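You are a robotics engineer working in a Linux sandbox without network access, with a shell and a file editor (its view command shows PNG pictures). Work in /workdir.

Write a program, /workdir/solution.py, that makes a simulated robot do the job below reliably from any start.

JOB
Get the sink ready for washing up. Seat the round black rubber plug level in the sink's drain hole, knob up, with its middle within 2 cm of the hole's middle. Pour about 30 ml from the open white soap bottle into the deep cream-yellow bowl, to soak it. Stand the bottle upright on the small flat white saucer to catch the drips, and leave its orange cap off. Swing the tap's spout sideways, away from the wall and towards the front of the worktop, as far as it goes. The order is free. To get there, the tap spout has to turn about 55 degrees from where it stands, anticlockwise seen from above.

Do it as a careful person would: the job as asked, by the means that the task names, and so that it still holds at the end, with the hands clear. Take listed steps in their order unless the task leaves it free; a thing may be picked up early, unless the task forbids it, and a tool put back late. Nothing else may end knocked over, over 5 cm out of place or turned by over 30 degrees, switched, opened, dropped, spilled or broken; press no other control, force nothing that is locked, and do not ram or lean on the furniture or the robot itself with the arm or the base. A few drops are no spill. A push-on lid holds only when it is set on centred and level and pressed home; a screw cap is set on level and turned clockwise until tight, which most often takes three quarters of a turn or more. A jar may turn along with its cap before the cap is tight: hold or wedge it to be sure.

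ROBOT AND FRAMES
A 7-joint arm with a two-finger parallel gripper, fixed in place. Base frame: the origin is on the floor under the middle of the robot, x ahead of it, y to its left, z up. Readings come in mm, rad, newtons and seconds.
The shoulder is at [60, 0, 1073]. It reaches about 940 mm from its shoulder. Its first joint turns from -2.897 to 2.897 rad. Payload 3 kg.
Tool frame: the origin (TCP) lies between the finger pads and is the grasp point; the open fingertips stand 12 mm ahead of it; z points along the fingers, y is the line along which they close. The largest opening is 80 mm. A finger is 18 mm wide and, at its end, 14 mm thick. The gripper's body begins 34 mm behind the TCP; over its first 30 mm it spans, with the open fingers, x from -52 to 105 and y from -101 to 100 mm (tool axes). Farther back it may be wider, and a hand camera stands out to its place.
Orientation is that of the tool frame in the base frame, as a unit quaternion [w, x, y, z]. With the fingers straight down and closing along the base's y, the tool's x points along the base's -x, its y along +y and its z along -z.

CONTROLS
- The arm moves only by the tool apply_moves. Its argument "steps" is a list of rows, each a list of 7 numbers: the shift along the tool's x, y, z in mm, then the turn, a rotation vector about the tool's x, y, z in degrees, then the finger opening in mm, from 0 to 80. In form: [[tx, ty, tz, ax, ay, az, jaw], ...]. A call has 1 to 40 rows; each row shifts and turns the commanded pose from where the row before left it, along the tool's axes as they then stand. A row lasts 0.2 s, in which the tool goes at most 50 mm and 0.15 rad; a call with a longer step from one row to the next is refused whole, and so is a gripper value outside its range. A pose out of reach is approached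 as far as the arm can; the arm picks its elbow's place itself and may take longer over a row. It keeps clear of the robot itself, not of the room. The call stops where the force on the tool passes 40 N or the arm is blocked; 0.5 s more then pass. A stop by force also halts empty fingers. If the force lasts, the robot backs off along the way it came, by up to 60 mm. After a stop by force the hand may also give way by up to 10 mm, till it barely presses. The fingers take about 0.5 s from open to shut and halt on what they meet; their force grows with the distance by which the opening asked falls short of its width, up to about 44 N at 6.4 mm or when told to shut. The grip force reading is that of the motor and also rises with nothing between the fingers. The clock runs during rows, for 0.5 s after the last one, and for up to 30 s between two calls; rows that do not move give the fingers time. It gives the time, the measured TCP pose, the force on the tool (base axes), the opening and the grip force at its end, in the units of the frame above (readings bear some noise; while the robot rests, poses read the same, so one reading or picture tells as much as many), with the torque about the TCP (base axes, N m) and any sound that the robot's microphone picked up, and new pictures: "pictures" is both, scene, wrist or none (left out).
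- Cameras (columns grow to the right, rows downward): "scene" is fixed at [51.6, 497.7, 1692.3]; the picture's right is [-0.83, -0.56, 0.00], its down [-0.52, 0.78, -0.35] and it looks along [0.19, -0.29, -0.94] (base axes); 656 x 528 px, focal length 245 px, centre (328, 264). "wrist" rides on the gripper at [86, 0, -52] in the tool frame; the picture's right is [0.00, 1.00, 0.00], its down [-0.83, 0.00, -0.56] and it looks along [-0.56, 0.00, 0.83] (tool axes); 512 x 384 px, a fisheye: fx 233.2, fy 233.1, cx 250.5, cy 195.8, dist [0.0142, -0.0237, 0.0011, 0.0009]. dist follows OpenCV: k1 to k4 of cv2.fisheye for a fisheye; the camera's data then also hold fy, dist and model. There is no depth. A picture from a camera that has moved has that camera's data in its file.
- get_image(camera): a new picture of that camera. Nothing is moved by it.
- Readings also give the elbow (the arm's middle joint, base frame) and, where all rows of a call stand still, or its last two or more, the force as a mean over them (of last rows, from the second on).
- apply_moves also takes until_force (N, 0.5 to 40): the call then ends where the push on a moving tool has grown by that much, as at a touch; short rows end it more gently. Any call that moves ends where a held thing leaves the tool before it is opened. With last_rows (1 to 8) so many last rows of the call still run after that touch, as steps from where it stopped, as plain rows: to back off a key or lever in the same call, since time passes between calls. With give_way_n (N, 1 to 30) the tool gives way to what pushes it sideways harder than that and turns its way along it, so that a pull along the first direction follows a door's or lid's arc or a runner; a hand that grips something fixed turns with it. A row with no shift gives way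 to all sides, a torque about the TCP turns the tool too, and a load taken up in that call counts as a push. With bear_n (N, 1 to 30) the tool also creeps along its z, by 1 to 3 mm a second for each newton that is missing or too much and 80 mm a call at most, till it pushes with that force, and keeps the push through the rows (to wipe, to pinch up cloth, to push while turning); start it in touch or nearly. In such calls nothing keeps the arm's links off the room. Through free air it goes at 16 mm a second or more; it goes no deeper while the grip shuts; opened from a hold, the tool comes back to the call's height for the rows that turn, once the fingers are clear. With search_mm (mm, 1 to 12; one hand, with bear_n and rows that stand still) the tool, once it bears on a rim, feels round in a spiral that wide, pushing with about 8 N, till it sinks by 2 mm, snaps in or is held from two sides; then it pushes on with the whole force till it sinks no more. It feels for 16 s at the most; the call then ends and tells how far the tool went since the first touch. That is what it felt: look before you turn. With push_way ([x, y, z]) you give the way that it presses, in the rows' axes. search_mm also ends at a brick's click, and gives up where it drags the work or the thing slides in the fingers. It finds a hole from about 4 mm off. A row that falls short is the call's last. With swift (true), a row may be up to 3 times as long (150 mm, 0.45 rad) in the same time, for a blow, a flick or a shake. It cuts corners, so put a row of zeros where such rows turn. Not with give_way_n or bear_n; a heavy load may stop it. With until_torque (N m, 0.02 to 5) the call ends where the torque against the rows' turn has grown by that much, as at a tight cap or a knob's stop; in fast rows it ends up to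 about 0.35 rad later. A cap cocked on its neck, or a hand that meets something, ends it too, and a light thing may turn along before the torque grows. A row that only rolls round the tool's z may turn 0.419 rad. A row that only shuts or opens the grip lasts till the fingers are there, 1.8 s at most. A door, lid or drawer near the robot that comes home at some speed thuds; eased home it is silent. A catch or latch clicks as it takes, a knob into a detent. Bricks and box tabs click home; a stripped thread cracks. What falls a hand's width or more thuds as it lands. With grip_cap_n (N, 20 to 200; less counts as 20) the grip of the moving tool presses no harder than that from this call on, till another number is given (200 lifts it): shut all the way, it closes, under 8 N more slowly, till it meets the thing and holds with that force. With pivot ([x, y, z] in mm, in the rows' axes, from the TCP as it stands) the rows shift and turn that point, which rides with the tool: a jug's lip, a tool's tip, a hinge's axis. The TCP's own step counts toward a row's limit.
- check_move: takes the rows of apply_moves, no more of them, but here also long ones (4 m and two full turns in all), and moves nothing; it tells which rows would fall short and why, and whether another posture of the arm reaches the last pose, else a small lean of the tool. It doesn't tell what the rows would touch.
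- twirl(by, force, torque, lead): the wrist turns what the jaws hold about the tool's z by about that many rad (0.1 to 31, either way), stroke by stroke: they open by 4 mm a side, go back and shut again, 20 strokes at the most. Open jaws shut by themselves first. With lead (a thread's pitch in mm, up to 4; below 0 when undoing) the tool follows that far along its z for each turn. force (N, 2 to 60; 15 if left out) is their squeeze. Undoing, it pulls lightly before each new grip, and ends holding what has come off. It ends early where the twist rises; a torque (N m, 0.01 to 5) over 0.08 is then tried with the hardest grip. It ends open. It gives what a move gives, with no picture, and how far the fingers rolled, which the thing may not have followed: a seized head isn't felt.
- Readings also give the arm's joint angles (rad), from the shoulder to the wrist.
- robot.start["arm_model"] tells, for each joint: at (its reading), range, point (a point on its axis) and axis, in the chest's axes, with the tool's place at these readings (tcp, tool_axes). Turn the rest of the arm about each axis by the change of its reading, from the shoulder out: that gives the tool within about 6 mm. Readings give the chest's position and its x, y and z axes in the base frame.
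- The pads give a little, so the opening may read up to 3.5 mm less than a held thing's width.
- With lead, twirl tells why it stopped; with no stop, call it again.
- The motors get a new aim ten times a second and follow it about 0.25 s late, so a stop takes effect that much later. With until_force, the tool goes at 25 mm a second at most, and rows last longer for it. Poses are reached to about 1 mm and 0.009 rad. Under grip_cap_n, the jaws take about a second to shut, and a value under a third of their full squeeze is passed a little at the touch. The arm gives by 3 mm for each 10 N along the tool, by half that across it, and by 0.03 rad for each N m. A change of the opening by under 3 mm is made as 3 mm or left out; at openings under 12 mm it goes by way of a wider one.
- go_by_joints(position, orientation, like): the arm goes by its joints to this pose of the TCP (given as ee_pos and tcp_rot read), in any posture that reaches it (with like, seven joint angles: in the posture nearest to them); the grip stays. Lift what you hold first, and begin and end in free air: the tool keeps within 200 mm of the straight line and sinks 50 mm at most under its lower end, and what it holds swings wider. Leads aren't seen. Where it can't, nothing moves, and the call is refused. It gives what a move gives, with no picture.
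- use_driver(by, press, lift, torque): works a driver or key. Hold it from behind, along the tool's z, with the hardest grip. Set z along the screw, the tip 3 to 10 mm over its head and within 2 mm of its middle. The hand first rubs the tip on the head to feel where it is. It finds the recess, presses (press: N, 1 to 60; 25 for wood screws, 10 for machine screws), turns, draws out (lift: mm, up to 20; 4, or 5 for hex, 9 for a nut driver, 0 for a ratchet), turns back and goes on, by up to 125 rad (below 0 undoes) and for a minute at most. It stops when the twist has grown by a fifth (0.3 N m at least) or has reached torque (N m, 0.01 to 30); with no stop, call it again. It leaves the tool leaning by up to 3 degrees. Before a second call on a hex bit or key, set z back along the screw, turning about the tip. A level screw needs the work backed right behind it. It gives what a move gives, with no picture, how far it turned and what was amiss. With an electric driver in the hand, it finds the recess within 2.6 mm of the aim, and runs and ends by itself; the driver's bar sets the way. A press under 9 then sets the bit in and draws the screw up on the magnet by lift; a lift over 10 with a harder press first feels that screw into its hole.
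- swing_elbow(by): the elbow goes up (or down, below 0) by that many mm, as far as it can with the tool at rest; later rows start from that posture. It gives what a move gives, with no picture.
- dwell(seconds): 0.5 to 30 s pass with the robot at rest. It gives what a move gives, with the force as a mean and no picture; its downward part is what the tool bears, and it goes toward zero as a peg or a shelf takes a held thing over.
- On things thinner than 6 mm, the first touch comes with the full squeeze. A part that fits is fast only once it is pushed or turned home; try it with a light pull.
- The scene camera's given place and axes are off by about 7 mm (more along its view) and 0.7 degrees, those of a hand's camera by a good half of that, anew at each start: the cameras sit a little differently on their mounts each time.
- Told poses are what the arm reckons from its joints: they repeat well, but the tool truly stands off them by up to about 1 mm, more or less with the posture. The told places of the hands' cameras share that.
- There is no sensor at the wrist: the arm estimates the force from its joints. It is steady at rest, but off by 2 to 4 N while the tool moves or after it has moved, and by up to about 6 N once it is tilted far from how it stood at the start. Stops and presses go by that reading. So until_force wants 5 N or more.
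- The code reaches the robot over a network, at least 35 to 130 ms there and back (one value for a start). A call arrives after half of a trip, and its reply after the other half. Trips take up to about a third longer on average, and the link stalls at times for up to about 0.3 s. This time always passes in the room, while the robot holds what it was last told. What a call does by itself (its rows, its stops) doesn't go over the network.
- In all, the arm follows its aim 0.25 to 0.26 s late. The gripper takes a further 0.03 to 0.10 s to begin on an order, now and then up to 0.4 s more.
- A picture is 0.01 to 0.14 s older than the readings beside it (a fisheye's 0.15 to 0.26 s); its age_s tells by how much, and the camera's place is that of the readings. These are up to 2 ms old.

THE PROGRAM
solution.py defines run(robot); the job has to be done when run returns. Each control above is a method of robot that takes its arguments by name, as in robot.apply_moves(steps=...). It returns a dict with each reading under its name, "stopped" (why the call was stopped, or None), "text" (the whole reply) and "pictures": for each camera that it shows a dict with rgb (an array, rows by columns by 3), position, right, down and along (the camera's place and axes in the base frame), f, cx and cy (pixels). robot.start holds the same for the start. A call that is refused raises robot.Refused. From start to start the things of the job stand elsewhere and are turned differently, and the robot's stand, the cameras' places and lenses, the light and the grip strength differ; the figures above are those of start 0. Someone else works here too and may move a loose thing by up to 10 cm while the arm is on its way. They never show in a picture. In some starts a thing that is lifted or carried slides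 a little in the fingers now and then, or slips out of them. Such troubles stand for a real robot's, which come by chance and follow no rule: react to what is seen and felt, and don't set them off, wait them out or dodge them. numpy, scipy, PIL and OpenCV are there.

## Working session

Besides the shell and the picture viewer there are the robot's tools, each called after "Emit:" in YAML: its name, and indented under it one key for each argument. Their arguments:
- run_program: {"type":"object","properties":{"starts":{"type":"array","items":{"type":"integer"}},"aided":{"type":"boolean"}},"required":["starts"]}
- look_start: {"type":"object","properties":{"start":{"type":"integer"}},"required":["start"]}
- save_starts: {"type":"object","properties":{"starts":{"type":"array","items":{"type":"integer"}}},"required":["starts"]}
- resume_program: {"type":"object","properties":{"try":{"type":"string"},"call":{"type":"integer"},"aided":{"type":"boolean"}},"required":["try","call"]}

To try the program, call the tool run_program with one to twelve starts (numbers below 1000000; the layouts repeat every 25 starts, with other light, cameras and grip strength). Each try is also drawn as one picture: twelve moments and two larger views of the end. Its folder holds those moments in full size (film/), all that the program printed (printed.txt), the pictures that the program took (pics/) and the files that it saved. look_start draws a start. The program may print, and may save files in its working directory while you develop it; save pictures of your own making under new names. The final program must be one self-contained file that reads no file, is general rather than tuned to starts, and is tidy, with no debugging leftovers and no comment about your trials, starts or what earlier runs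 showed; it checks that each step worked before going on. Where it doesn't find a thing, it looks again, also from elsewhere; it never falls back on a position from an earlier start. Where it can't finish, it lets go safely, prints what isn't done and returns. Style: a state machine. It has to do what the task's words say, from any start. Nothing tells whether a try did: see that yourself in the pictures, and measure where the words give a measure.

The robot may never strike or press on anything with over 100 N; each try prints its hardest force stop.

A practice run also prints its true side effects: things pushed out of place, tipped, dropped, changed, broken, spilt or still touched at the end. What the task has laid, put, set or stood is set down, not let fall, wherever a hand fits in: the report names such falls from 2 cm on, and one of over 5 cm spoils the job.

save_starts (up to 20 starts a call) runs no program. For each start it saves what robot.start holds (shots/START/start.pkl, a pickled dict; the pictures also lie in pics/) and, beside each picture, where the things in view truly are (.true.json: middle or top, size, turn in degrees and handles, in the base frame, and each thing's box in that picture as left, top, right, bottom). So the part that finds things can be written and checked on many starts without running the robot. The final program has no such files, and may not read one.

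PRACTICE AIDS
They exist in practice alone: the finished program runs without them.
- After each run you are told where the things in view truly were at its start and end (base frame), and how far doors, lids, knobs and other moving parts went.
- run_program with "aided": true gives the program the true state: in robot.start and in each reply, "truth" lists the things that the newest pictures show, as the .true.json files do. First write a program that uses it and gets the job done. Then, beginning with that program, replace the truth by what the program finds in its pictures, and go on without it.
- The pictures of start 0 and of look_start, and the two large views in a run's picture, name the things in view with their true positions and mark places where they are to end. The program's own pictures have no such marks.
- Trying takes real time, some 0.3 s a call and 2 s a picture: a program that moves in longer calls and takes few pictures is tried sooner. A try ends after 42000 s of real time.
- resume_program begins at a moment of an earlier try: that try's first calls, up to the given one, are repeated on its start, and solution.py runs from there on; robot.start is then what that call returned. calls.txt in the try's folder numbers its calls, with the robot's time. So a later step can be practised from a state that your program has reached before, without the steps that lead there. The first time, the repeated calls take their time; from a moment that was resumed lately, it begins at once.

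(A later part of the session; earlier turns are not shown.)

```bash
cd /workdir; cat exp/d2.py; echo ------; cat exp/d3.py; echo -----; cat tools/data.py tools/t_pool.py tools/show.py tools/build.sh
```

```text
import pickle, traceback
NAMES={'bottle':'dish soap bottle','bowl':'yellow cereal bowl','saucer':'saucer','plug':'sink plug','cap':'lid'}
np.set_printoptions(precision=1,suppress=True,linewidth=220)
LOG=open('log.txt','w',buffering=1)
def log(*a): print(*a,file=LOG)
class Spy:
    def __init__(s,robot):
        s.robot=robot; s.start=robot.start; s.Refused=robot.Refused; s.T={}; s.pics=[]; s.tag='start'; s.extra={}; s.frame=None; s.n=0; s.calls=0; s.note(robot.start,'start')
    def note(s,r,what):
        for x in r.get('truth') or []: s.T[x['name']]=x
        if s.frame is None:
            k=s.T['kitchen sink bowl']; s.frame=upright([*k['top'][:2],0],k['yaw']+180)
        if 'ee_pos' in r: s.last=r
        r0=s.last; t=inv(s.frame)@tool_in(r0)
        log(s.calls,s.tag,what,'t',r0['time'],'p',place_of(t),'z',t[:3,2]*100,'F',s.frame[:3,:3].T@r0['force'],'w',r0['grip_width'],r0['gripper_force'],'q',np.degrees(r0['joint angles']).round(),'STOP '+r['stopped'] if r.get('stopped') else '')
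        for c,p in (r.get('pictures') or {}).items():
            d={k:v for k,v in p.items() if k!='rgb'}; d.update(cam=c,n=s.n,tag=s.tag,tool=tool_in(r0),q=r0['joint angles'],width=r0['grip_width'],time=r0['time'],T=dict(s.T),seen=[x['name'] for x in r.get('truth') or []],**s.extra); s.pics.append(d)
        if r.get('pictures'): s.n+=1
    def __getattr__(s,name):
        def call(**kw):
            r=getattr(s.robot,name)(**kw); s.calls+=1; s.note(r,name[:5]+str(len(kw.get('steps',[])))); return r
        return call
    def place(s,name):
        x=s.T[NAMES[name]]; return transform(inv(s.frame),np.array([[*x['centre'][:2],x['foot_top_z'][0]]]))[0]
SURVEY=[shift(-170,-150,1230)@lean([0,0,8],[0,0,0]), shift(-170,-650,1200)@lean([0,0,8],[0,0,0]),
        stack([upright((-30,-400,1230),90)@lean(25,180),upright((-30,-330,1230),-90)@lean(25,180),upright((-50,-400,1230),60)@lean(25,180)])]
def run(robot):
    spy=Spy(robot)
    try: job(spy)
    except Exception: log(traceback.format_exc()); print(traceback.format_exc()[-400:])
    pickle.dump(dict(pics=spy.pics,frame=spy.frame,start={k:v for k,v in robot.start.items() if k!='pictures'}),open('meta.pkl','wb'))
def job(spy):
    room=Room(); room.frame=spy.frame; room.spout=135.; room.mast=pose(np.eye(3),spy.start['pictures']['scene']['position'])
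    arm=Arm(spy,room); P=arm.planner; th=room.things; th['cap']=np.array([142,-502,902.])
    def update():
        for n in NAMES:
            if NAMES[n] in spy.T and n!=spy.extra.get('held'): th[n]=spy.place(n)
    def look(tag,c='wrist'):
        spy.tag=tag; arm.wait(1,pictures=c); update()
    update()
    for k,v in enumerate(SURVEY): arm.reach(v); look('survey%d'%k,'both' if k==1 else 'wrist')
    def take(name,grips,tasks,plan=None):
        for attempt in range(4):
            plan=plan or P.pick(arm.joints,name,grips,tasks())
            h,G,q,c=plan; plan=None; log('PLAN',name,h,c,G[:3,2]); was=th[name].copy()
            arm.grip(OPENING[name]); arm.travel(q)
            for k in range(4):
                keys=approach(name,upright(th[name],h)@G)
                if k: arm.go([keys[k]],step=30 if k<3 else 15)
                look('%s near%d'%(name,k))
                if norm(th[name]-was)>12:
                    log('MOVED',name,was,th[name]); print('moved',name,k); arm.go(list(approach(name,upright(was,h)@G)[:k][::-1]) or [arm.tool]); break
            else: break
        arm.grip(0); spy.extra=dict(held=name,grip=G); look(name+' closed')
        arm.go([shift(z=14)@arm.tool],step=7); look(name+' lifted')
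        return G
    def choose(name,G,routes,rel):
        cost,_=P.carry(arm.joints[None],G[None],name,routes,rel); k=cost[0].argmin(); log('ROUTE',k,cost[0,k],heading_of(routes[k,0]))
        if not np.isfinite(cost[0,k]): raise Setback('no route')
        return k
    def put(name,G,routes,look_at=()):
        r=routes[choose(name,G,routes,True)]
        lead=list(lead_in(arm.tool@inv(G),r[0])[1:])
        if look_at:
            way=place_of(lead[0])-place_of(r[0]); d=norm(way)
            arm.go([lead[0],shift(*(way*min(1,190/d)))@r[0]],30,6,G); look(name+' vantage','both'); lead=lead[1:]
        arm.go(lead,30,6,G); look(name+' above','both' if look_at else 'wrist')
        for k in range(1,len(r)): arm.go([r[k]],25,6,G); look(name+' key%d'%k)
        t=arm.feel([shift(z=-26)@arm.tool],7); look(name+' down'); log('TOUCH',t,place_of(arm.tool@inv(G)),spy.T[NAMES[name]]); print(name,'touch',place_of(arm.tool@inv(G)))
        arm.grip(OPENING[name]); spy.extra={}
        arm.go([arm.tool@shift(z=-55)],20); look(name+' left1'); arm.go([arm.tool@shift(z=-55)],30); look(name+' left2'); log('END',name,th[name],spy.T[NAMES[name]]); print(name,'end',th[name],spy.T[NAMES[name]]['tilt'])
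        return r
    for name in ('bottle','plug'):
        tasks=(lambda:[(pour_routes(th['bowl']),False),(put_routes(th['saucer']+SAUCER_FLOOR*Z,CARRY_HEIGHTS[:1]),True)]) if name=='bottle' else (lambda:[(drain_routes(),True)])
        plan=P.pick(arm.joints,name,WORKING_GRIPS[name],tasks())
        if plan is None or plan[3]>20:
            ft=lambda:[(free_routes(room,name),True)]
            free=P.pick(arm.joints,name,FREEING_GRIPS[name],ft())
            if free and (plan is None or free[3]+8<plan[3]):
                print('free',name); G=take(name,FREEING_GRIPS[name],ft,free); put(name,G,free_routes(room,name)); plan=None
        G=take(name,WORKING_GRIPS[name],tasks,plan)
        if name=='bottle':
            routes=pour_routes(th['bowl']); k=choose(name,G,routes,False); h,side=POUR_HEADINGS[k],POUR_SIDES[k]; spy.extra.update(side=side,heading=h)
            arm.go(list(lead_in(arm.tool@inv(G),routes[k,0])[1:]),30,6,G); look('pour 0'); last=0
            def tip(t,rows=1,tag=None):
                nonlocal last
                arm.go([pouring_pose(th['bowl'],h,side,a) for a in np.linspace(last,t,2+int(abs(t-last)/8))[1:]],25,4,G); last=t
                spy.tag=tag or 'pour %.1f'%t; spy.extra['tilt']=t; arm.wait(rows,pictures='wrist'); update()
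                r,tg=pool(arm.reading['pictures']['wrist']); log('TILT',t,spy.T[NAMES[name]]['tilt'],'pool',round(r,1),'tongue',tg); return r,tg
            def pool(p):
                g=np.arange(-55,55.1,1.); xx,yy=np.meshgrid(g,g); pts=transform(room.frame,(th['bowl']+vectors(xx,yy,9)).reshape(-1,3))
                d=pts-p['position']; x,y,z=(d@p[k] for k in('right','down','along')); rr=np.hypot(x,y); t=np.arctan2(rr,z); k=p['dist']; td=t*(1+t*t*(k[0]+t*t*(k[1]+t*t*(k[2]+t*t*k[3]))))
                u=(p['cx']+p['f']*td*x/rr).reshape(xx.shape).astype('f4'); v=(p['cy']+p['fy']*td*y/rr).reshape(xx.shape).astype('f4')
                im=p['rgb'].astype('f4'); bl=(im[...,1]+im[...,2]-2*im[...,0])/(im.sum(2)+30)
                b=cv2.remap(bl,u,v,cv2.INTER_LINEAR)>0.10; b&=np.hypot(xx,yy)<52
                return np.sqrt(b.sum()/np.pi),int((bl[70:200,110:400]>0.17).sum())
            tip(30); r,base=tip(48); t=48
            while t<96:
                t+=3 if t<66 else 1.5; r,tg=tip(t)
                if r>3: break
            for dt in (0,.5,1,1.5,2,2.5,3,3.5):
                for rows in (5,10): r,tg=tip(t+dt,rows)
            for i in range(3): tip(t+3.5,12)
            for a in (t,t-3,t-6,t-12,62,50): tip(a,3,'back %.1f'%a)
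            tip(25); tip(0)
            put(name,G,put_routes(th['saucer']+SAUCER_FLOOR*Z,CARRY_HEIGHTS[:1]),['saucer']); print('saucer',th['saucer'])
            arm.go([shift(z=90)@arm.tool]); look('bottle left3')
        else:
            r=put(name,G,drain_routes()); arm.go(list(r[::-1][2:4]@G)[1:]+[shift(z=60)@r[1]@G]); look('plug left3')
    grips=shift(x=150,z=SPOUT_HEIGHT-3)@turn(Z,180)@lean(*combinations([0,15,30],[0,180]))
    arc=upright(TAP,np.linspace(135,192,7))
    keys=np.concatenate([[shift(z=80)@arc[0]],arc,[shift(z=80)@arc[-1]]])[None]@grips[:,None]
    q,w=P.postures(keys[:,0],30); cost,_=P.follow(q,interpolate(keys[w],30,15),70,'spout'); cost+=norm((q-arm.joints)*P.EFFORT,axis=1); k=cost.argmin(); G=grips[w[k]]; log('SPOUT',w[k],cost[k])
    arm.grip(70); arm.travel(q[k]); look('spout over'); arm.go([arc[0]@G],20); arm.grip(0); look('spout held'); wd=arm.width; arm.grip(wd+7)
    arm.go(list(upright(TAP,np.linspace(135,184,15)[1:])@G),12); look('spout 184'); log(spy.T['tap spout'])
    for f in (12,):
        now=heading_of(arm.tool@inv(G))%360; t=arm.feel(list(upright(TAP,np.linspace(now,200,6)[1:])@G),f); look('spout push'); p=place_of(arm.tool)-TAP
        print('spout',wd,f,t,round(np.degrees(np.arctan2(p[1],p[0]))%360,1),spy.T['tap spout']['now'])
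    room.spout=190.; arm.grip(70); arm.go([shift(z=80)@arm.tool],25); look('spout left')
    for k,v in enumerate(SURVEY[:2]): arm.reach(v); look('final%d'%k)
    for k,(tl,z) in enumerate([(34,1190),(0,1150)]):
        arm.reach(upright(vectors(*th['bowl'][:2],z),HEADINGS[::3])@lean(tl,0)@shift(x=-87 if tl else 20)); look('pool%d'%k)
------
import pickle, traceback
NAMES={'bottle':'dish soap bottle','bowl':'yellow cereal bowl','saucer':'saucer','plug':'sink plug','cap':'lid'}
np.set_printoptions(precision=1,suppress=True,linewidth=220)
LOG=open('log.txt','w',buffering=1)
def log(*a): print(*a,file=LOG)
class Spy:
    def __init__(s,robot):
        s.robot=robot; s.start=robot.start; s.Refused=robot.Refused; s.T={}; s.pics=[]; s.tag='start'; s.extra={}; s.frame=None; s.n=0; s.calls=0; s.note(robot.start,'start')
    def note(s,r,what):
        for x in r.get('truth') or []: s.T[x['name']]=x
        if s.frame is None:
            k=s.T['kitchen sink bowl']; s.frame=upright([*k['top'][:2],0],k['yaw']+180)
        if 'ee_pos' in r: s.last=r
        r0=s.last; t=inv(s.frame)@tool_in(r0)
        log(s.calls,s.tag,what,'t',r0['time'],'p',place_of(t),'z',t[:3,2]*100,'F',s.frame[:3,:3].T@r0['force'],'w',r0['grip_width'],r0['gripper_force'],'q',np.degrees(r0['joint angles']).round(),'STOP '+r['stopped'] if r.get('stopped') else '')
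        for c,p in (r.get('pictures') or {}).items():
            d={k:v for k,v in p.items() if k!='rgb'}; d.update(cam=c,n=s.n,tag=s.tag,tool=tool_in(r0),q=r0['joint angles'],width=r0['grip_width'],time=r0['time'],T=dict(s.T),seen=[x['name'] for x in r.get('truth') or []],**s.extra); s.pics.append(d)
        if r.get('pictures'): s.n+=1
    def __getattr__(s,name):
        def call(**kw):
            r=getattr(s.robot,name)(**kw); s.calls+=1; s.note(r,name[:5]+str(len(kw.get('steps',[])))); return r
        return call
    def place(s,name):
        x=s.T[NAMES[name]]; return transform(inv(s.frame),np.array([[*x['centre'][:2],x['foot_top_z'][0]]]))[0]
SURVEY=[shift(-170,-150,1230)@lean([0,0,8],[0,0,0]), shift(-170,-650,1200)@lean([0,0,8],[0,0,0]),
        stack([upright((-30,-400,1230),90)@lean(25,180),upright((-30,-330,1230),-90)@lean(25,180),upright((-50,-400,1230),60)@lean(25,180)])]
def run(robot):
    spy=Spy(robot)
    try: job(spy)
    except Exception: log(traceback.format_exc()); print(traceback.format_exc()[-400:])
    pickle.dump(dict(pics=spy.pics,frame=spy.frame,start={k:v for k,v in robot.start.items() if k!='pictures'}),open('meta.pkl','wb'))
def job(spy):
    room=Room(); room.frame=spy.frame; room.spout=135.; room.mast=pose(np.eye(3),spy.start['pictures']['scene']['position'])
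    arm=Arm(spy,room); P=arm.planner; th=room.things; th['cap']=np.array([142,-502,902.])
    def update():
        for n in NAMES:
            if NAMES[n] in spy.T and n!=spy.extra.get('held'): th[n]=spy.place(n)
    def look(tag,c='wrist'):
        spy.tag=tag; arm.wait(1,pictures=c); update()
    update()
    for k,v in enumerate(SURVEY): arm.reach(v); look('survey%d'%k,'both' if k==1 else 'wrist')
    def take(name,grips,tasks,plan=None):
        for attempt in range(4):
            plan=plan or P.pick(arm.joints,name,grips,tasks())
            h,G,q,c=plan; plan=None; log('PLAN',name,h,c,G[:3,2]); was=th[name].copy()
            arm.grip(OPENING[name]); arm.travel(q)
            for k in range(4):
                keys=approach(name,upright(th[name],h)@G)
                if k: arm.go([keys[k]],step=30 if k<3 else 15)
                look('%s near%d'%(name,k))
                if norm(th[name]-was)>12:
                    log('MOVED',name,was,th[name]); print('moved',name,k); arm.go(list(approach(name,upright(was,h)@G)[:k][::-1]) or [arm.tool]); break
            else: break
        arm.grip(0); spy.extra=dict(held=name,grip=G); look(name+' closed')
        arm.go([shift(z=14)@arm.tool],step=7); look(name+' lifted')
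        return G
    def choose(name,G,routes,rel):
        cost,_=P.carry(arm.joints[None],G[None],name,routes,rel); k=cost[0].argmin(); log('ROUTE',k,cost[0,k],heading_of(routes[k,0]))
        if not np.isfinite(cost[0,k]): raise Setback('no route')
        return k
    def put(name,G,routes,look_at=()):
        r=routes[choose(name,G,routes,True)]
        lead=list(lead_in(arm.tool@inv(G),r[0])[1:])
        if look_at:
            way=place_of(lead[0])-place_of(r[0]); d=norm(way)
            arm.go([lead[0],shift(*(way*min(1,190/d)))@r[0]],30,6,G); look(name+' vantage','both'); lead=lead[1:]
        arm.go(lead,30,6,G); look(name+' above','both' if look_at else 'wrist')
        for k in range(1,len(r)): arm.go([r[k]],25,6,G); look(name+' key%d'%k)
        t=arm.feel([shift(z=-26)@arm.tool],7); look(name+' down'); log('TOUCH',t,place_of(arm.tool@inv(G)),spy.T[NAMES[name]]); print(name,'touch',place_of(arm.tool@inv(G)))
        arm.grip(OPENING[name]); spy.extra={}
        arm.go([arm.tool@shift(z=-55)],20); look(name+' left1'); arm.go([arm.tool@shift(z=-55)],30); look(name+' left2'); log('END',name,th[name],spy.T[NAMES[name]]); print(name,'end',th[name],spy.T[NAMES[name]]['tilt'])
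        return r
    def level(tag):
        b=th['bottle']; cam=np.array([87.4,0.5,-52.6])
        def at(h,dz,dx=0): R=turn(Z,h)@lean(45,180); return pose(R[...,:3,:3],b+(188+dz)*Z-R[...,:3,:3]@cam)@shift(y=dx)
        keys=stack([at(HEADINGS,150),at(HEADINGS,35)]); q,w=P.postures(keys[:,0],8); cost,_=P.follow(q,interpolate(keys[w],30,15),80,'bottle'); cost+=norm((q-arm.joints)*P.EFFORT,axis=1)
        k=cost.argmin(); h=HEADINGS[w[k]]; arm.grip(80); arm.travel(q[k]); look(tag+' far'); b=th['bottle']
        for dz,dx in ((90,0),(60,0),(35,0),(35,-5),(35,5),(60,0)): arm.go([at(h,dz,dx)],20); look(tag+' %d'%dz); b=th['bottle']
        arm.go([at(h,150)])
    name='bottle'; level('levelA')
    tasks=lambda:[(pour_routes(th['bowl']),False),(put_routes(th['saucer']+SAUCER_FLOOR*Z,CARRY_HEIGHTS[:1]),True)]
    G=take(name,WORKING_GRIPS[name],tasks)
    routes=pour_routes(th['bowl']); k=choose(name,G,routes,False); h,side=POUR_HEADINGS[k],POUR_SIDES[k]; spy.extra.update(side=side,heading=h)
    arm.go(list(lead_in(arm.tool@inv(G),routes[k,0])[1:]),30,6,G); look('pour 0'); last=0
    base=inv(room.frame); goal=33+int(abs(spy.start['ee_pos'][0])*7)%12; print('goal',goal)
    def shot(tag):
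        spy.tag=tag; r=spy.get_image(camera='wrist'); update(); rr,tg=pool(r['pictures']['wrist']); log('TILT',last,spy.T[NAMES[name]]['tilt'],'pool',round(rr,1),'tongue',tg); return rr,tg
    def tip(t,secs=.5,tag=None):
        nonlocal last
        arm.go([pouring_pose(th['bowl'],h,side,a) for a in np.linspace(last,t,2+int(abs(t-last)/8))[1:]],25,4,G); last=t; spy.extra['tilt']=t
        arm.reading=spy.dwell(seconds=secs); return shot(tag or 'pour %.1f'%t)
    empty=None
    def pool(p):
        nonlocal empty
        g=np.arange(-55,55.1,1.); xx,yy=np.meshgrid(g,g); v=View(p,room,None,(np.array([[0,0,-9999.]]),np.array([1.])))
        v.hide(transform(arm.tool@inv(G),np.vstack([circle(20,188),circle(19,171)]))); u=v.project(th['bowl']+vectors(xx,yy,14))
        w=sample(v.layers['warm'],u); ok=v.sees(u); rr=np.hypot(xx,yy)
        if empty is None or last<70: empty=np.median(w[ok&(rr<40)])
        b=(w<empty-.25)&ok
        area=sum(2*np.pi*r*2*b[ok&(abs(rr-r)<1)].mean() for r in np.arange(1,54,2) if (ok&(abs(rr-r)<1)).any())
        return np.sqrt(area/np.pi),int((v.layers['warm'][70:200,110:400]<-.45).sum())
    tip(30); tip(50); tip(65); t=74; r,tg=tip(t); tg0=tg
    while t<95 and r<goal:
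        t+=2 if tg<tg0+1200 and r<3 else .5; r,tg=tip(t,1.)
        if r>3 and r<goal: spy.dwell(seconds=2); r,tg=shot('pour %.1f late'%t)
    for a in (t-4,t-10,62): tip(a,1.5,'back %.1f'%a)
    tip(25); tip(0)
    put(name,G,put_routes(th['saucer']+SAUCER_FLOOR*Z,CARRY_HEIGHTS[:1]),['saucer'])
    arm.go([shift(z=90)@arm.tool]); look('bottle left3'); level('levelB')
    for k,(tl,back) in enumerate([(34,0),(60,130),(10,-90)]):
        R=turn(Z,HEADINGS[::2])@lean(tl,180); arm.reach(pose(R[:,:3,:3],vectors(*th['bowl'][:2],1130)-R[:,:3,:3]@[87,0,-52]-back*place_of(turn(Z,HEADINGS[::2])@shift(x=1)))); look('pool%d'%k)
-----
import sys,pickle,glob,re,time; sys.path.insert(0,'/workdir/tools')
from mont import mont; import show, common
for f in ('a_head','b_geom','c_plan','d_see','e_arm'): exec(compile(open(f'/workdir/src/{f}.py').read(),f,'exec'))
np.set_printoptions(precision=1,suppress=True,linewidth=200)
NAMES={'bottle':'dish soap bottle','bowl':'yellow cereal bowl','saucer':'saucer','plug':'sink plug','cap':'lid'}
def true_frame(T): k=T['kitchen sink bowl']; return upright([*k['top'][:2],0],k['yaw']+180)
def true_place(T,name,frame): x=T[NAMES[name]]; return transform(inv(frame),np.array([[*x['centre'][:2],x['foot_top_z'][0]]]))[0]
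class Run:
    def __init__(s,run):
        s.run=run; s.room=Room()
        if isinstance(run,int):
            d,T=common.load(run); s.start=d; s.pics=[dict(p,cam=c,tag='start',tool=tool_in(d),q=d['joint angles'],width=d['grip_width'],T=T) for c,p in d['pictures'].items()]
        elif run.startswith('008'):
            D=pickle.load(open(f'/workdir/runs/{run}/pics.pkl','rb')); s.start=common.load(int(run[9:]))[0]
            s.pics=[dict(p,tool=tool_in(dict(ee_pos=p['ee'],tcp_rot=p['rot'])),width=80) for p in D['pics']]
            T={}
            for p in s.pics: T.update(p['T'] if isinstance(p['T'],dict) else {x['name']:x for x in p['T']}); p['T']=dict(T)
        else:
            M=show.pics(run); s.start=M['start']; s.pics=[p for p in M['pics'] if 'file' in p]
        s.frame=true_frame(s.pics[-1]['T']); s.planner=Planner(s.start,s.room)
        s.room.mast=pose(np.eye(3),[p for p in s.pics if p['cam']=='scene'][0]['position'])
    def view(s,p):
        if 'rgb' not in p: p['rgb']=cv2.imread(p['file'])[...,::-1].copy()
        tool=inv(s.room.frame)@p['tool']
        if p['cam']=='wrist': b=sight_balls(p['width']); balls=(transform(tool,b[:,:3]),b[:,3])
        else: c,r=s.planner.balls(np.array([p['q']]),p['width']); balls=(c[0],r+12)
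        v=View(p,s.room,p['tool'],balls); v.p=p; return v
    def views(s,rx): return [s.view(p) for p in s.pics if re.search(rx,p['tag']+' '+p['cam'])]
def draw(v,edges=(),scale=1,mask=True,crop=None):
    im=v.lens['rgb'][...,::-1].copy()
    if mask: im=(im*(0.45+0.55*v.clear[...,None])).astype('u1')
    im=cv2.resize(im,None,fx=scale,fy=scale,interpolation=cv2.INTER_CUBIC); allp=[]
    for layer,pts in edges:
        for u in v.project(pts).reshape(-1,2):
            u=(u+.5)*scale-.5
            if np.abs(u).max()<9000: cv2.circle(im,(int(round(u[0])),int(round(u[1]))),1 if scale>1 else 0,{'warm':(255,0,0),'light':(0,255,0),'red':(0,0,255)}[layer],-1); allp.append(u)
    if crop:
        c=(np.min(allp,0)+np.max(allp,0))/2; im=cv2.getRectSubPix(im,(crop,crop),(float(round(c[0])),float(round(c[1]))))
    return im
R8=[f'008_start{s}' for s in (0,3,5,7,9,10,13,15,17,18,19,21)]
R13=['010_start8']+[f'013_start{s}' for s in (4,6,11,13,20)]
import os
def calibrated(run):
    R=Run(run); c=f'/workdir/view/cal_{run}.pkl'
    if os.path.exists(c): R.room.frame,R.room.mounts=pickle.load(open(c,'rb')); return R
    R.room.frame=R.frame; V=R.views('^(start|S.|top|survey.) ')
    q=settle_sink(R.room,V,(8,4,2,2)); e=inv(R.frame)@R.room.frame; print(run,'%.2f'%q,place_of(e)[:2],'%.2f'%heading_of(e),place_of(R.room.mounts['wrist']),place_of(R.room.mounts['scene']))
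    pickle.dump((R.room.frame,R.room.mounts),open(c,'wb')); return R
exec(open('/workdir/tools/data.py').read())
res={}
for run in R13[1:]:
    R=calibrated(run); room=R.room
    bowl,_=search('bowl',R.views('^(survey.|bottle near0|final.) wrist'),*[true_place(R.pics[-1]['T'],'bowl',room.frame)]*2)
    V=[v for v in R.views('^(pour|back).* wrist') if v.p.get('tilt',0)>45]; g0=None
    for v in V:
        if g0 is None: g0=held_grip('bottle',v,v.p['grip'])[0]
        g=held_grip('bottle',v,g0)[0]; B=inv(room.frame)@v.tool@inv(g); v.tilt=np.degrees(np.arccos(B[2,2])); v.ttilt=np.degrees(np.arccos((inv(room.frame)@v.tool@inv(v.p['grip']))[2,2]))
        v.hide(transform(B,np.vstack([circle(18,188),circle(19,171),circle(30,120)])))
    def ring(r,z,d=(0,0)): return bowl+circle(r,z,72)+(*d,0)
    def coarse(vs):
        rr,zz=combinations(np.arange(25,58,.5),np.arange(4,32,.5)); P=bowl+circle(1,0,72)*rr[:,None,None]+zz[:,None,None]*Z
        t,s=np.sum([v.agreement([('red',P)]) for v in vs],0); k=(t/(s+.1)).argmax(); return rr[k],zz[k],(t/(s+.1))[k]
    last=[v for v in V if v.p['tag'].startswith('back')][1:]+R.views('^(pool1|final.|plug near0) wrist')
    r,z,q=coarse(last); b=fit_edges(lambda b:[(v,'red',v.project(ring(r+b[0],z+b[1],b[2:]))) for v in last],np.array([5,5,5,5.]),(4,2,2))
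    print(run,'final r %.1f z %.1f q %.2f'%(r+b[0],z+b[1],q),b[2:]); rows=[]
    for v in V:
        r,z,q=coarse([v])
        if q<.35: continue
        c=fit_edges(lambda c:[(v,'red',v.project(ring(r+c[0],z+c[1],b[2:]+c[2:])))],np.array([5,5,.3,.3]),(4,2,2))
        rows.append((v.p['tilt'],v.ttilt,v.tilt,r+c[0],z+c[1],q*100,v.p['time']))
    res[run]=np.array(rows); print('  '+' '.join('%.1f/%.1f:(%.1f,%.1f)'%tuple(x[[0,1,3,4]]) for x in res[run]))
pickle.dump(res,open('view/pool.pkl','wb'))
im=np.full((700,900,3),255,'u1')
for k,(run,a) in enumerate(res.items()):
    for x in a: cv2.circle(im,(int((x[3]-20)*22),int(690-x[4]*22)),3,[(255,0,0),(0,160,0),(0,0,255),(200,0,200),(0,0,0)][k],-1)
for r in range(20,61,5): cv2.line(im,((r-20)*22,0),((r-20)*22,700),(200,200,200)); cv2.putText(im,str(r),((r-20)*22,15),0,.5,0)
for z in range(0,31,5): cv2.line(im,(0,690-z*22),(900,690-z*22),(200,200,200)); cv2.putText(im,str(z),(0,690-z*22),0,.5,0)
cv2.imwrite('view/a.png',im)
import sys,pickle,cv2,re,glob; sys.path.insert(0,'/workdir/tools'); from mont import mont
def pics(run):
    M=pickle.load(open(f'/workdir/runs/{run}/meta.pkl','rb'))
    for c in ('wrist','scene'):
        fs=sorted(glob.glob(f'/workdir/runs/{run}/pics/*_{c}.png')); ps=[p for p in M['pics'] if p['cam']==c]
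        if len(fs)!=len(ps): print('MISMATCH',run,c,len(fs),len(ps))
        for f,p in zip(fs,ps): p['file']=f
    return M
if __name__=='__main__':
    ims=[];lab=[]
    for run in sys.argv[4:]:
        for p in pics(run)['pics']:
            if 'file' in p and re.search(sys.argv[1],p['tag']+' '+p['cam']): ims.append(cv2.resize(cv2.imread(p['file']),(512,384))); lab.append(f"{run[9:]}:{p['n']} {p['tag']}")
    print(len(ims)); mont(ims,'view/a.png',int(sys.argv[2]),float(sys.argv[3]),lab)
#!/bin/sh
cd /workdir; for f in "$@"; do cat $f; done > solution.py; python -m py_compile solution.py
```

```bash
cd /workdir; ls runs | tail -30; cat runs/014_start0/log.txt | cut -c1-200 | head -120
```

```text
008_start19
008_start21
008_start3
008_start5
008_start7
008_start9
009_start0
010_start0
010_start8
011_start1
012_start1
012_start10
012_start14
012_start3
012_start5
012_start9
013_start0
013_start11
013_start13
013_start20
013_start4
013_start6
014_start0
014_start10
014_start14
014_start18
014_start3
014_start5
014_start7
014_start9
0 start start t 0.0 p [-235.7   14.8 1352.4] z [   0.    0. -100.] F [0. 0. 0.] w 79.9 0.0 q [ 62. -15.  24.  92.   6. 102.  86.] 
1 start go_by0 t 2.8 p [-279.3 -134.9 1091. ] z [-41.1 -87.5  25.5] F [-0.6  0.7 -0.1] w 79.9 0.1 q [ 93.  21.   2. 115. -27. 146.  13.] 
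2 start go_by0 t 4.4 p [-239.3 -151.7 1106.3] z [-51.9 -59.2 -61.6] F [ 0.6 -0.6 -0.3] w 79.9 0.0 q [ 83.  -3.  -3. 119. -12. 115.  16.] 
3 start go_by0 t 5.9 p [-169.7 -150.  1229.6] z [  -0.4    0.2 -100. ] F [1.4 2.  2.3] w 79.9 0.0 q [ 57. -27.   9. 122.   4.  85.  20.] 
4 survey0 apply1 t 6.7 p [-169.8 -150.  1229.8] z [  -0.4   -0.  -100. ] F [2.4 1.4 3.1] w 79.9 0.0 q [ 57. -27.   9. 122.   4.  85.  20.] 
5 survey0 go_by0 t 9.3 p [-269.  -524.1 1389.3] z [ 25.9 -12.  -95.8] F [-0.8 -2.3  0.5] w 79.9 0.0 q [ 30. -41. -12. 112.  -8.  92. -16.] 
6 survey0 go_by0 t 10.9 p [-168.4 -649.7 1199.6] z [  -0.1   -0.2 -100. ] F [2.1 0.6 1.8] w 79.9 0.0 q [ 26. -11. -20. 111.  -4.  79. -38.] 
7 survey1 apply1 t 12.4 p [-170.6 -650.  1199.8] z [   0.    0. -100.] F [1.6 0.1 2.4] w 79.9 0.0 q [ 26. -12. -21. 112.  -4.  79. -39.] 
8 survey1 go_by0 t 14.6 p [-293.3 -803.8 1107.5] z [ 30.9  25.4 -91.7] F [1.2 0.8 2.4] w 79.9 0.1 q [ -1.   4. -25. 109.  24.  77.  11.] 
9 survey1 go_by0 t 17.1 p [-125.2 -632.4 1182.3] z [ 30.6  33.3 -89.2] F [ 1.8 -1.1  1.3] w 79.9 0.2 q [ -4.  -6.   3. 112.  28.  78.  51.] 
10 survey1 go_by0 t 18.8 p [ -50.  -399.9 1229.3] z [ 21.   36.2 -90.8] F [ 1.  -0.7  2.9] w 79.9 0.1 q [ -0. -16.  23. 114.  32.  79.  91.] 
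11 survey2 apply1 t 20.3 p [ -50.3 -399.9 1229.4] z [ 21.2  36.5 -90.7] F [2.4 0.3 1.9] w 79.9 0.0 q [ -0. -16.  23. 114.  32.  79.  91.] 
12 survey2 go_by0 t 22.5 p [ -41.8 -629.4 1289. ] z [ 76.6  22.7 -60.2] F [ 2.5 -1.3  3.1] w 79.9 0.1 q [  2. -10.   1. 112.  54.  58.  52.] 
13 survey2 go_by0 t 24.9 p [-188.  -875.  1299.8] z [ 86.7 -36.  -34.6] F [ 1.  -1.4  2. ] w 79.9 0.1 q [  6.  -4. -22. 109.  75.  37.  13.] 
14 survey2 go_by0 t 28.1 p [   4.4 -459.2 1140.9] z [ 50.4  49.9 -70.5] F [1.8 0.4 2.3] w 79.9 0.0 q [ 21.  -6.  -1. 123.  52.  57.  83.] 
15 levelA far apply1 t 28.8 p [   4.4 -459.1 1140.9] z [ 50.4  49.9 -70.5] F [1.8 0.4 2.3] w 79.9 0.0 q [ 21.  -6.  -1. 123.  52.  57.  83.] 
16 levelA far apply3 t 30.0 p [   4.2 -459.5 1081. ] z [ 50.   50.  -70.7] F [1.4 0.8 2.8] w 79.9 0.1 q [ 21.  -2.  -0. 127.  56.  52.  76.] 
17 levelA 90 apply1 t 30.8 p [   4.1 -459.6 1081.4] z [ 49.8  49.8 -71. ] F [1.6 0.8 2.8] w 79.9 0.1 q [ 21.  -2.  -0. 127.  56.  52.  76.] 
18 levelA 90 apply2 t 31.8 p [   3.6 -458.6 1050.5] z [ 49.6  50.2 -70.8] F [1.1 2.6 3.5] w 79.9 0.0 q [ 21.   0.   0. 128.  59.  50.  72.] 
19 levelA 60 apply1 t 32.5 p [   3.8 -458.6 1050.9] z [ 49.5  50.2 -70.9] F [0.6 2.8 4.1] w 79.9 0.1 q [ 21.   0.   0. 128.  59.  50.  72.] 
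20 levelA 60 apply2 t 33.5 p [   4.2 -459.1 1026. ] z [ 50.   50.3 -70.5] F [ 3.3 -1.4  1.4] w 79.9 0.0 q [ 21.   3.   0. 129.  61.  49.  69.] 
21 levelA 35 apply1 t 34.3 p [   4.  -459.1 1026. ] z [ 50.2  50.2 -70.4] F [ 2.9 -1.6  1.1] w 79.9 0.0 q [ 21.   3.   0. 129.  61.  49.  69.] 
22 levelA 35 apply1 t 35.0 p [   0.6 -455.2 1026. ] z [ 50.6  49.7 -70.5] F [ 1.3 -1.7  4. ] w 79.9 0.1 q [ 21.   2.   1. 130.  62.  48.  69.] 
23 levelA 35 apply1 t 35.8 p [   0.6 -455.5 1025.9] z [ 50.6  49.5 -70.6] F [ 1.2 -1.8  4. ] w 79.9 0.0 q [ 21.   2.   1. 130.  62.  48.  69.] 
24 levelA 35 apply1 t 37.3 p [   7.6 -461.8 1025.8] z [ 49.6  50.1 -71. ] F [ 1.8 -0.   2.1] w 79.9 0.0 q [ 21.   3.   0. 128.  61.  49.  69.] 
25 levelA 35 apply1 t 38.1 p [   7.6 -461.8 1025.7] z [ 49.6  50.1 -71. ] F [ 1.9 -0.1  2.1] w 79.9 0.2 q [ 21.   3.   0. 128.  61.  49.  69.] 
26 levelA 35 apply2 t 39.1 p [   4.7 -459.3 1051. ] z [ 50.   50.2 -70.6] F [ 1.4 -0.3  3.2] w 79.9 0.0 q [ 21.   0.   0. 128.  59.  50.  72.] 
27 levelA 60 apply1 t 39.9 p [   4.7 -458.9 1051.5] z [ 50.   50.2 -70.6] F [ 1.8 -0.4  4. ] w 79.9 0.1 q [ 21.   0.   0. 128.  59.  50.  72.] 
28 levelA 60 apply3 t 41.0 p [   3.3 -459.3 1141. ] z [ 50.   50.  -70.7] F [ 0.1 -0.1  2.3] w 79.9 0.0 q [ 20.  -6.   0. 123.  52.  58.  83.] 
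PLAN bottle 75.0 5.783949331432876 [ 0.9  0.  -0.3]
29 levelA 60 go_by0 t 47.3 p [ -51.  -699.7 1248.9] z [ 78.4  27.7 -55.6] F [ 2.1 -0.3  1. ] w 79.9 0.0 q [  8.  -1. -13. 106.  59.  64.  58.] 
30 levelA 60 go_by0 t 49.2 p [-207.  -875.5 1370.3] z [ 89.7  -6.8 -43.6] F [1.1 0.6 2.7] w 79.9 0.1 q [ 23.   4. -52.  90.  67.  71.  33.] 
31 levelA 60 go_by0 t 50.9 p [ -55.9 -725.1 1233.7] z [ 67.6  50.8 -53.3] F [ 0.3 -1.   2.6] w 79.9 0.0 q [ 14.  13. -28.  91.  63.  89.  45.] 
32 levelA 60 go_by0 t 53.0 p [  -8.6 -556.3 1138.3] z [ 24.3  90.7 -34.3] F [3.7 0.7 1. ] w 79.9 0.1 q [  6.  21.  -5.  93.  60. 106.  56.] 
33 bottle near0 apply1 t 53.8 p [  -8.6 -556.4 1138.2] z [ 24.3  90.7 -34.3] F [3.7 0.4 0.6] w 79.9 0.0 q [  6.  21.  -5.  93.  60. 106.  56.] 
34 bottle near0 apply4 t 55.2 p [  -8.8 -554.6 1047.6] z [ 24.3  90.7 -34.3] F [3.7 0.3 1.4] w 79.9 0.1 q [  6.  27.  -4.  97.  59. 101.  48.] 
35 bottle near1 apply1 t 56.0 p [  -8.9 -554.7 1047.7] z [ 24.3  90.7 -34.3] F [3.7 0.3 1.2] w 79.9 0.0 q [  6.  27.  -4.  97.  59. 101.  48.] 
36 bottle near1 apply3 t 57.3 p [   8.5 -492.4 1023.5] z [ 24.3  90.7 -34.3] F [2.4 0.4 3. ] w 79.9 0.0 q [ 10.  24.  -1. 105.  62.  93.  46.] 
37 bottle near2 apply1 t 58.0 p [   8.3 -492.4 1023.5] z [ 24.3  90.7 -34.3] F [2.4 0.6 3. ] w 79.9 0.1 q [ 10.  24.  -2. 105.  62.  93.  46.] 
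38 bottle near2 apply4 t 59.4 p [  21.8 -441.2 1005.2] z [ 24.1  90.8 -34.2] F [ 0.4 -1.8  3. ] w 79.9 0.1 q [ 13.  23.   1. 109.  64.  88.  46.] 
39 bottle near3 apply1 t 61.0 p [  22.1 -441.  1005.4] z [ 24.1  90.8 -34.2] F [ 0.5 -0.9  2.6] w 79.9 0.1 q [ 13.  23.   1. 109.  64.  88.  46.] 
40 bottle near3 apply2 t 62.6 p [  23.1 -440.9 1005.8] z [ 24.3  91.  -33.7] F [ 1.9 -0.4  7.3] w 56.2 43.9 q [ 13.  23.   1. 109.  65.  88.  46.] 
41 bottle closed apply1 t 63.4 p [  23.1 -440.9 1005.8] z [ 24.3  91.  -33.7] F [ 1.8 -0.4  7.4] w 56.2 43.5 q [ 13.  23.   1. 109.  65.  88.  46.] 
42 bottle closed apply2 t 64.4 p [  22.8 -440.5 1018.8] z [ 24.1  90.9 -34. ] F [ 0.6 -0.1  0.5] w 56.2 44.3 q [ 13.  22.   1. 109.  64.  88.  47.] 
43 bottle lifted apply1 t 65.1 p [  22.9 -440.5 1018.7] z [ 24.   90.9 -33.9] F [ 0.6 -0.1  0.5] w 56.2 43.8 q [ 13.  22.   1. 109.  64.  88.  47.] 
ROUTE 81 1.956413048835283 120.00000000000001
44 bottle lifted apply12 t 68.3 p [-110.5 -421.8 1133.4] z [-46.6  81.7 -34.1] F [ 3.   2.3 -0.2] w 55.9 43.1 q [ 11.  16.   4.  98.  35. 127.  36.] 
45 pour 0 apply1 t 69.1 p [-110.7 -421.8 1133.9] z [-46.6  81.7 -34.1] F [ 2.5  1.3 -0.1] w 55.9 43.2 q [ 11.  16.   4.  98.  36. 127.  36.] 
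46 pour 0 apply9 t 71.5 p [-119.2 -460.  1082.1] z [-53.6  56.1 -63.1] F [ 1.   2.1 -1.9] w 55.9 43.0 q [ 15.  14.   3. 101.  16. 114.  46.] 
47 pour 0 dwell0 t 72.5 p [-119.5 -459.8 1082.4] z [-53.4  56.2 -63.1] F [ 1.6  1.9 -2.5] w 55.9 42.9 q [ 15.  14.   3. 101.  16. 114.  46.] 
48 pour 30.0 get_i0 t 72.5 p [-119.5 -459.8 1082.4] z [-53.4  56.2 -63.1] F [ 1.6  1.9 -2.5] w 55.9 42.9 q [ 15.  14.   3. 101.  16. 114.  46.] 
TILT 30 30 pool 0.0 tongue 0
49 pour 30.0 apply6 t 74.4 p [-126.3 -479.8 1066.7] z [-60.1  33.1 -72.7] F [ 0.3  1.3 -3.2] w 55.9 42.9 q [ 19.  12.   3. 103.   4. 108.  58.] 
50 pour 30.0 dwell0 t 75.5 p [-126.2 -479.1 1066.9] z [-60.   32.9 -72.9] F [ 0.8  0.9 -2.2] w 55.9 42.6 q [ 19.  12.   3. 104.   3. 108.  58.] 
51 pour 50.0 get_i0 t 75.5 p [-126.2 -479.1 1066.9] z [-60.   32.9 -72.9] F [ 0.8  0.9 -2.2] w 55.9 42.6 q [ 19.  12.   3. 104.   3. 108.  58.] 
TILT 50 50 pool 0.0 tongue 0
52 pour 50.0 apply4 t 76.9 p [-127.5 -488.1 1048.3] z [-65.1  14.1 -74.6] F [ 0.5  1.5 -1.9] w 55.9 42.1 q [ 22.  12.   3. 106.  -6. 104.  68.] 
53 pour 50.0 dwell0 t 78.0 p [-127.6 -488.1 1048.5] z [-65.   14.3 -74.6] F [ 0.4  1.6 -1.8] w 55.9 42.6 q [ 22.  12.   3. 106.  -6. 104.  68.] 
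54 pour 65.0 get_i0 t 78.0 p [-127.6 -488.1 1048.5] z [-65.   14.3 -74.6] F [ 0.4  1.6 -1.8] w 55.9 42.6 q [ 22.  12.   3. 106.  -6. 104.  68.] 
TILT 65 65 pool 0.0 tongue 0
55 pour 65.0 apply4 t 79.4 p [-129.1 -490.  1035. ] z [-67.9   3.  -73.4] F [ 1.6  1.8 -2.5] w 55.9 42.8 q [ 24.  12.   4. 108. -11. 102.  75.] 
56 pour 65.0 dwell0 t 80.5 p [-129.  -490.  1035.2] z [-67.8   3.  -73.4] F [ 1.6  1.7 -2.6] w 55.9 42.6 q [ 24.  12.   4. 108. -11. 102.  75.] 
57 pour 74.0 get_i0 t 80.5 p [-129.  -490.  1035.2] z [-67.8   3.  -73.4] F [ 1.6  1.7 -2.6] w 55.9 42.6 q [ 24.  12.   4. 108. -11. 102.  75.] 
TILT 74 74 pool 0.0 tongue 0
58 pour 74.0 apply1 t 81.3 p [-128.1 -491.  1032.1] z [-68.9   0.9 -72.5] F [ 1.1 -0.1 -1.9] w 55.9 42.5 q [ 24.  12.   4. 108. -12. 102.  76.] 
59 pour 74.0 dwell0 t 82.9 p [-128.1 -491.  1032.3] z [-68.9   0.9 -72.5] F [ 1.1 -0.3 -1.9] w 55.9 42.7 q [ 24.  12.   4. 108. -12. 102.  76.] 
60 pour 76.0 get_i0 t 82.9 p [-128.1 -491.  1032.3] z [-68.9   0.9 -72.5] F [ 1.1 -0.3 -1.9] w 55.9 42.7 q [ 24.  12.   4. 108. -12. 102.  76.] 
TILT 76 76 pool 0.0 tongue 0
61 pour 76.0 apply1 t 83.8 p [-129.6 -491.1 1028.5] z [-69.4  -1.4 -72. ] F [ 2.4 -0.8 -1.8] w 55.9 43.2 q [ 25.  12.   4. 109. -13. 101.  78.] 
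62 pour 76.0 dwell0 t 85.3 p [-128.8 -490.6 1028.6] z [-69.4  -1.6 -72. ] F [ 1.1 -0.5 -3.2] w 55.9 42.6 q [ 25.  12.   4. 109. -13. 101.  78.] 
63 pour 78.0 get_i0 t 85.3 p [-128.8 -490.6 1028.6] z [-69.4  -1.6 -72. ] F [ 1.1 -0.5 -3.2] w 55.9 42.6 q [ 25.  12.   4. 109. -13. 101.  78.] 
TILT 78 78 pool 0.0 tongue 2
64 pour 78.0 apply1 t 86.2 p [-129.4 -491.2 1025. ] z [-69.9  -4.  -71.4] F [ 0.8  0.4 -1. ] w 55.9 42.8 q [ 25.  13.   4. 109. -14. 101.  80.] 
65 pour 78.0 dwell0 t 87.8 p [-129.4 -491.2 1025.2] z [-69.9  -4.  -71.4] F [ 0.8  0.2 -1. ] w 55.9 42.6 q [ 25.  13.   4. 109. -14. 101.  80.] 
66 pour 80.0 get_i0 t 87.8 p [-129.4 -491.2 1025.2] z [-69.9  -4.  -71.4] F [ 0.8  0.2 -1. ] w 55.9 42.6 q [ 25.  13.   4. 109. -14. 101.  80.] 
TILT 80 80 pool 0.0 tongue 2372
67 pour 80.0 apply1 t 88.6 p [-128.6 -490.7 1024.5] z [-70.   -5.2 -71.2] F [ 0.8  0.1 -3.4] w 55.9 42.8 q [ 25.  13.   4. 109. -15. 101.  80.] 
68 pour 80.0 dwell0 t 90.2 p [-128.8 -491.1 1024.4] z [-70.1  -5.4 -71.1] F [ 0.6 -0.4 -3.2] w 55.9 43.1 q [ 25.  13.   4. 109. -15. 101.  80.] 
69 pour 80.5 get_i0 t 90.2 p [-128.8 -491.1 1024.4] z [-70.1  -5.4 -71.1] F [ 0.6 -0.4 -3.2] w 55.9 43.1 q [ 25.  13.   4. 109. -15. 101.  80.] 
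TILT 80.5 81 pool 0.0 tongue 4721
70 pour 80.5 apply1 t 91.0 p [-128.7 -491.  1024.4] z [-70.1  -5.4 -71.1] F [ 0.6 -0.4 -3.2] w 55.9 42.7 q [ 25.  13.   4. 109. -15. 101.  80.] 
71 pour 80.5 dwell0 t 92.6 p [-128.7 -491.  1024.4] z [-70.1  -5.4 -71.1] F [ 0.6 -0.4 -3.2] w 55.9 42.8 q [ 25.  13.   4. 109. -15. 101.  80.] 
72 pour 81.0 get_i0 t 92.6 p [-128.7 -491.  1024.4] z [-70.1  -5.4 -71.1] F [ 0.6 -0.4 -3.2] w 55.9 42.8 q [ 25.  13.   4. 109. -15. 101.  80.] 
TILT 81.0 81 pool 0.0 tongue 4650
73 pour 81.0 apply1 t 93.5 p [-128.8 -490.9 1022. ] z [-70.2  -5.7 -71. ] F [ 1.3  2.1 -2.4] w 55.9 42.7 q [ 25.  13.   4. 109. -15. 101.  81.] 
74 pour 81.0 dwell0 t 95.0 p [-128.8 -490.9 1022.1] z [-70.2  -5.7 -71. ] F [ 1.3  2.  -2.4] w 55.9 42.7 q [ 25.  13.   4. 109. -15. 101.  81.] 
75 pour 81.5 get_i0 t 95.0 p [-128.8 -490.9 1022.1] z [-70.2  -5.7 -71. ] F [ 1.3  2.  -2.4] w 55.9 42.7 q [ 25.  13.   4. 109. -15. 101.  81.] 
TILT 81.5 82 pool 6.3 tongue 6629
76 pour 81.5 dwell0 t 97.7 p [-128.8 -490.9 1022.1] z [-70.2  -5.7 -71. ] F [ 1.3  2.1 -2.4] w 55.9 42.6 q [ 25.  13.   4. 109. -15. 101.  81.] 
77 pour 81.5 late get_i0 t 97.7 p [-128.8 -490.9 1022.1] z [-70.2  -5.7 -71. ] F [ 1.3  2.1 -2.4] w 55.9 42.6 q [ 25.  13.   4. 109. -15. 101.  81.] 
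TILT 81.5 82 pool 6.3 tongue 6631
78 pour 81.5 late apply1 t 98.5 p [-128.8 -490.9 1022.5] z [-70.9  -6.7 -70.2] F [ 1.1  3.  -2.9] w 55.9 42.8 q [ 26.  13.   4. 109. -16. 101.  81.] 
79 pour 81.5 late dwell0 t 100.1 p [-128.8 -490.9 1022.4] z [-70.9  -6.7 -70.2] F [ 1.1  3.  -2.9] w 55.9 42.4 q [ 26.  13.   4. 109. -16. 101.  81.] 
80 pour 82.0 get_i0 t 100.1 p [-128.8 -490.9 1022.4] z [-70.9  -6.7 -70.2] F [ 1.1  3.  -2.9] w 55.9 42.4 q [ 26.  13.   4. 109. -16. 101.  81.] 
TILT 82.0 82 pool 10.2 tongue 7218
81 pour 82.0 dwell0 t 102.8 p [-128.8 -490.9 1022.4] z [-70.9  -6.7 -70.2] F [ 1.1  3.  -2.9] w 55.9 42.6 q [ 26.  13.   4. 109. -16. 101.  81.] 
82 pour 82.0 late get_i0 t 102.8 p [-128.8 -490.9 1022.4] z [-70.9  -6.7 -70.2] F [ 1.1  3.  -2.9] w 55.9 42.6 q [ 26.  13.   4. 109. -16. 101.  81.] 
TILT 82.0 82 pool 10.2 tongue 7188
83 pour 82.0 late apply1 t 103.6 p [-129.  -490.8 1021.1] z [-70.7  -7.2 -70.4] F [-0.1  1.6 -1.8] w 55.9 42.0 q [ 26.  13.   4. 109. -16. 101.  82.] 
84 pour 82.0 late dwell0 t 105.2 p [-128.9 -490.5 1021.1] z [-70.8  -7.2 -70.3] F [ 0.2  2.5 -2.2] w 55.9 42.0 q [ 26.  13.   4. 109. -16. 101.  82.] 
85 pour 82.5 get_i0 t 105.2 p [-128.9 -490.5 1021.1] z [-70.8  -7.2 -70.3] F [ 0.2  2.5 -2.2] w 55.9 42.0 q [ 26.  13.   4. 109. -16. 101.  82.] 
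TILT 82.5 83 pool 22.7 tongue 8095
86 pour 82.5 dwell0 t 107.9 p [-129.  -490.6 1021.1] z [-70.8  -7.2 -70.3] F [ 0.3  2.5 -2.1] w 55.9 42.3 q [ 26.  13.   4. 109. -16. 101.  82.] 
87 pour 82.5 late get_i0 t 107.9 p [-129.  -490.6 1021.1] z [-70.8  -7.2 -70.3] F [ 0.3  2.5 -2.1] w 55.9 42.3 q [ 26.  13.   4. 109. -16. 101.  82.] 
TILT 82.5 83 pool 22.7 tongue 8063
88 pour 82.5 late apply1 t 108.7 p [-128.  -490.7 1020.4] z [-70.8  -7.2 -70.3] F [ 0.4  1.6 -1.2] w 55.9 43.0 q [ 26.  13.   4. 109. -16. 101.  82.] 
89 pour 82.5 late dwell0 t 110.3 p [-128.1 -490.7 1020.4] z [-70.8  -7.2 -70.3] F [ 0.4  1.6 -1.2] w 55.9 42.3 q [ 26.  13.   4. 109. -16. 101.  82.] 
90 pour 83.0 get_i0 t 110.3 p [-128.1 -490.7 1020.4] z [-70.8  -7.2 -70.3] F [ 0.4  1.6 -1.2] w 55.9 42.3 q [ 26.  13.   4. 109. -16. 101.  82.] 
TILT 83.0 83 pool 28.0 tongue 7624
91 pour 83.0 dwell0 t 112.9 p [-128.1 -490.7 1020.4] z [-70.8  -7.2 -70.3] F [ 0.5  1.5 -1.3] w 55.9 42.5 q [ 26.  13.   4. 109. -16. 101.  82.] 
92 pour 83.0 late get_i0 t 112.9 p [-128.1 -490.7 1020.4] z [-70.8  -7.2 -70.3] F [ 0.5  1.5 -1.3] w 55.9 42.5 q [ 26.  13.   4. 109. -16. 101.  82.] 
TILT 83.0 83 pool 28.0 tongue 7544
93 pour 83.0 late apply1 t 113.8 p [-129.3 -491.2 1019.6] z [-70.9  -8.7 -69.9] F [ 2.3  1.5 -1.7] w 55.9 42.6 q [ 26.  13.   4. 109. -17. 100.  83.] 
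94 pour 83.0 late dwell0 t 115.4 p [-129.6 -491.5 1019.1] z [-70.9  -8.7 -69.9] F [ 1.5  2.1 -2. ] w 55.9 42.4 q [ 26.  13.   4. 110. -17. 100.  83.] 
95 pour 83.5 get_i0 t 115.4 p [-129.6 -491.5 1019.1] z [-70.9  -8.7 -69.9] F [ 1.5  2.1 -2. ] w 55.9 42.4 q [ 26.  13.   4. 110. -17. 100.  83.] 
TILT 83.5 84 pool 34.0 tongue 9746
96 pour 83.5 dwell0 t 118.0 p [-129.6 -491.5 1019.1] z [-70.9  -8.7 -69.9] F [ 1.5  2.1 -2. ] w 55.9 43.0 q [ 26.  13.   4. 110. -17. 100.  83.] 
97 pour 83.5 late get_i0 t 118.0 p [-129.6 -491.5 1019.1] z [-70.9  -8.7 -69.9] F [ 1.5  2.1 -2. ] w 55.9 43.0 q [ 26.  13.   4. 110. -17. 100.  83.] 
TILT 83.5 84 pool 35.7 tongue 10285
98 pour 83.5 late apply1 t 118.9 p [-128.6 -490.6 1018.5] z [-70.9  -8.7 -69.9] F [ 0.7  1.1 -3.7] w 55.9 42.7 q [ 26.  13.   4. 109. -17. 100.  83.] 
```

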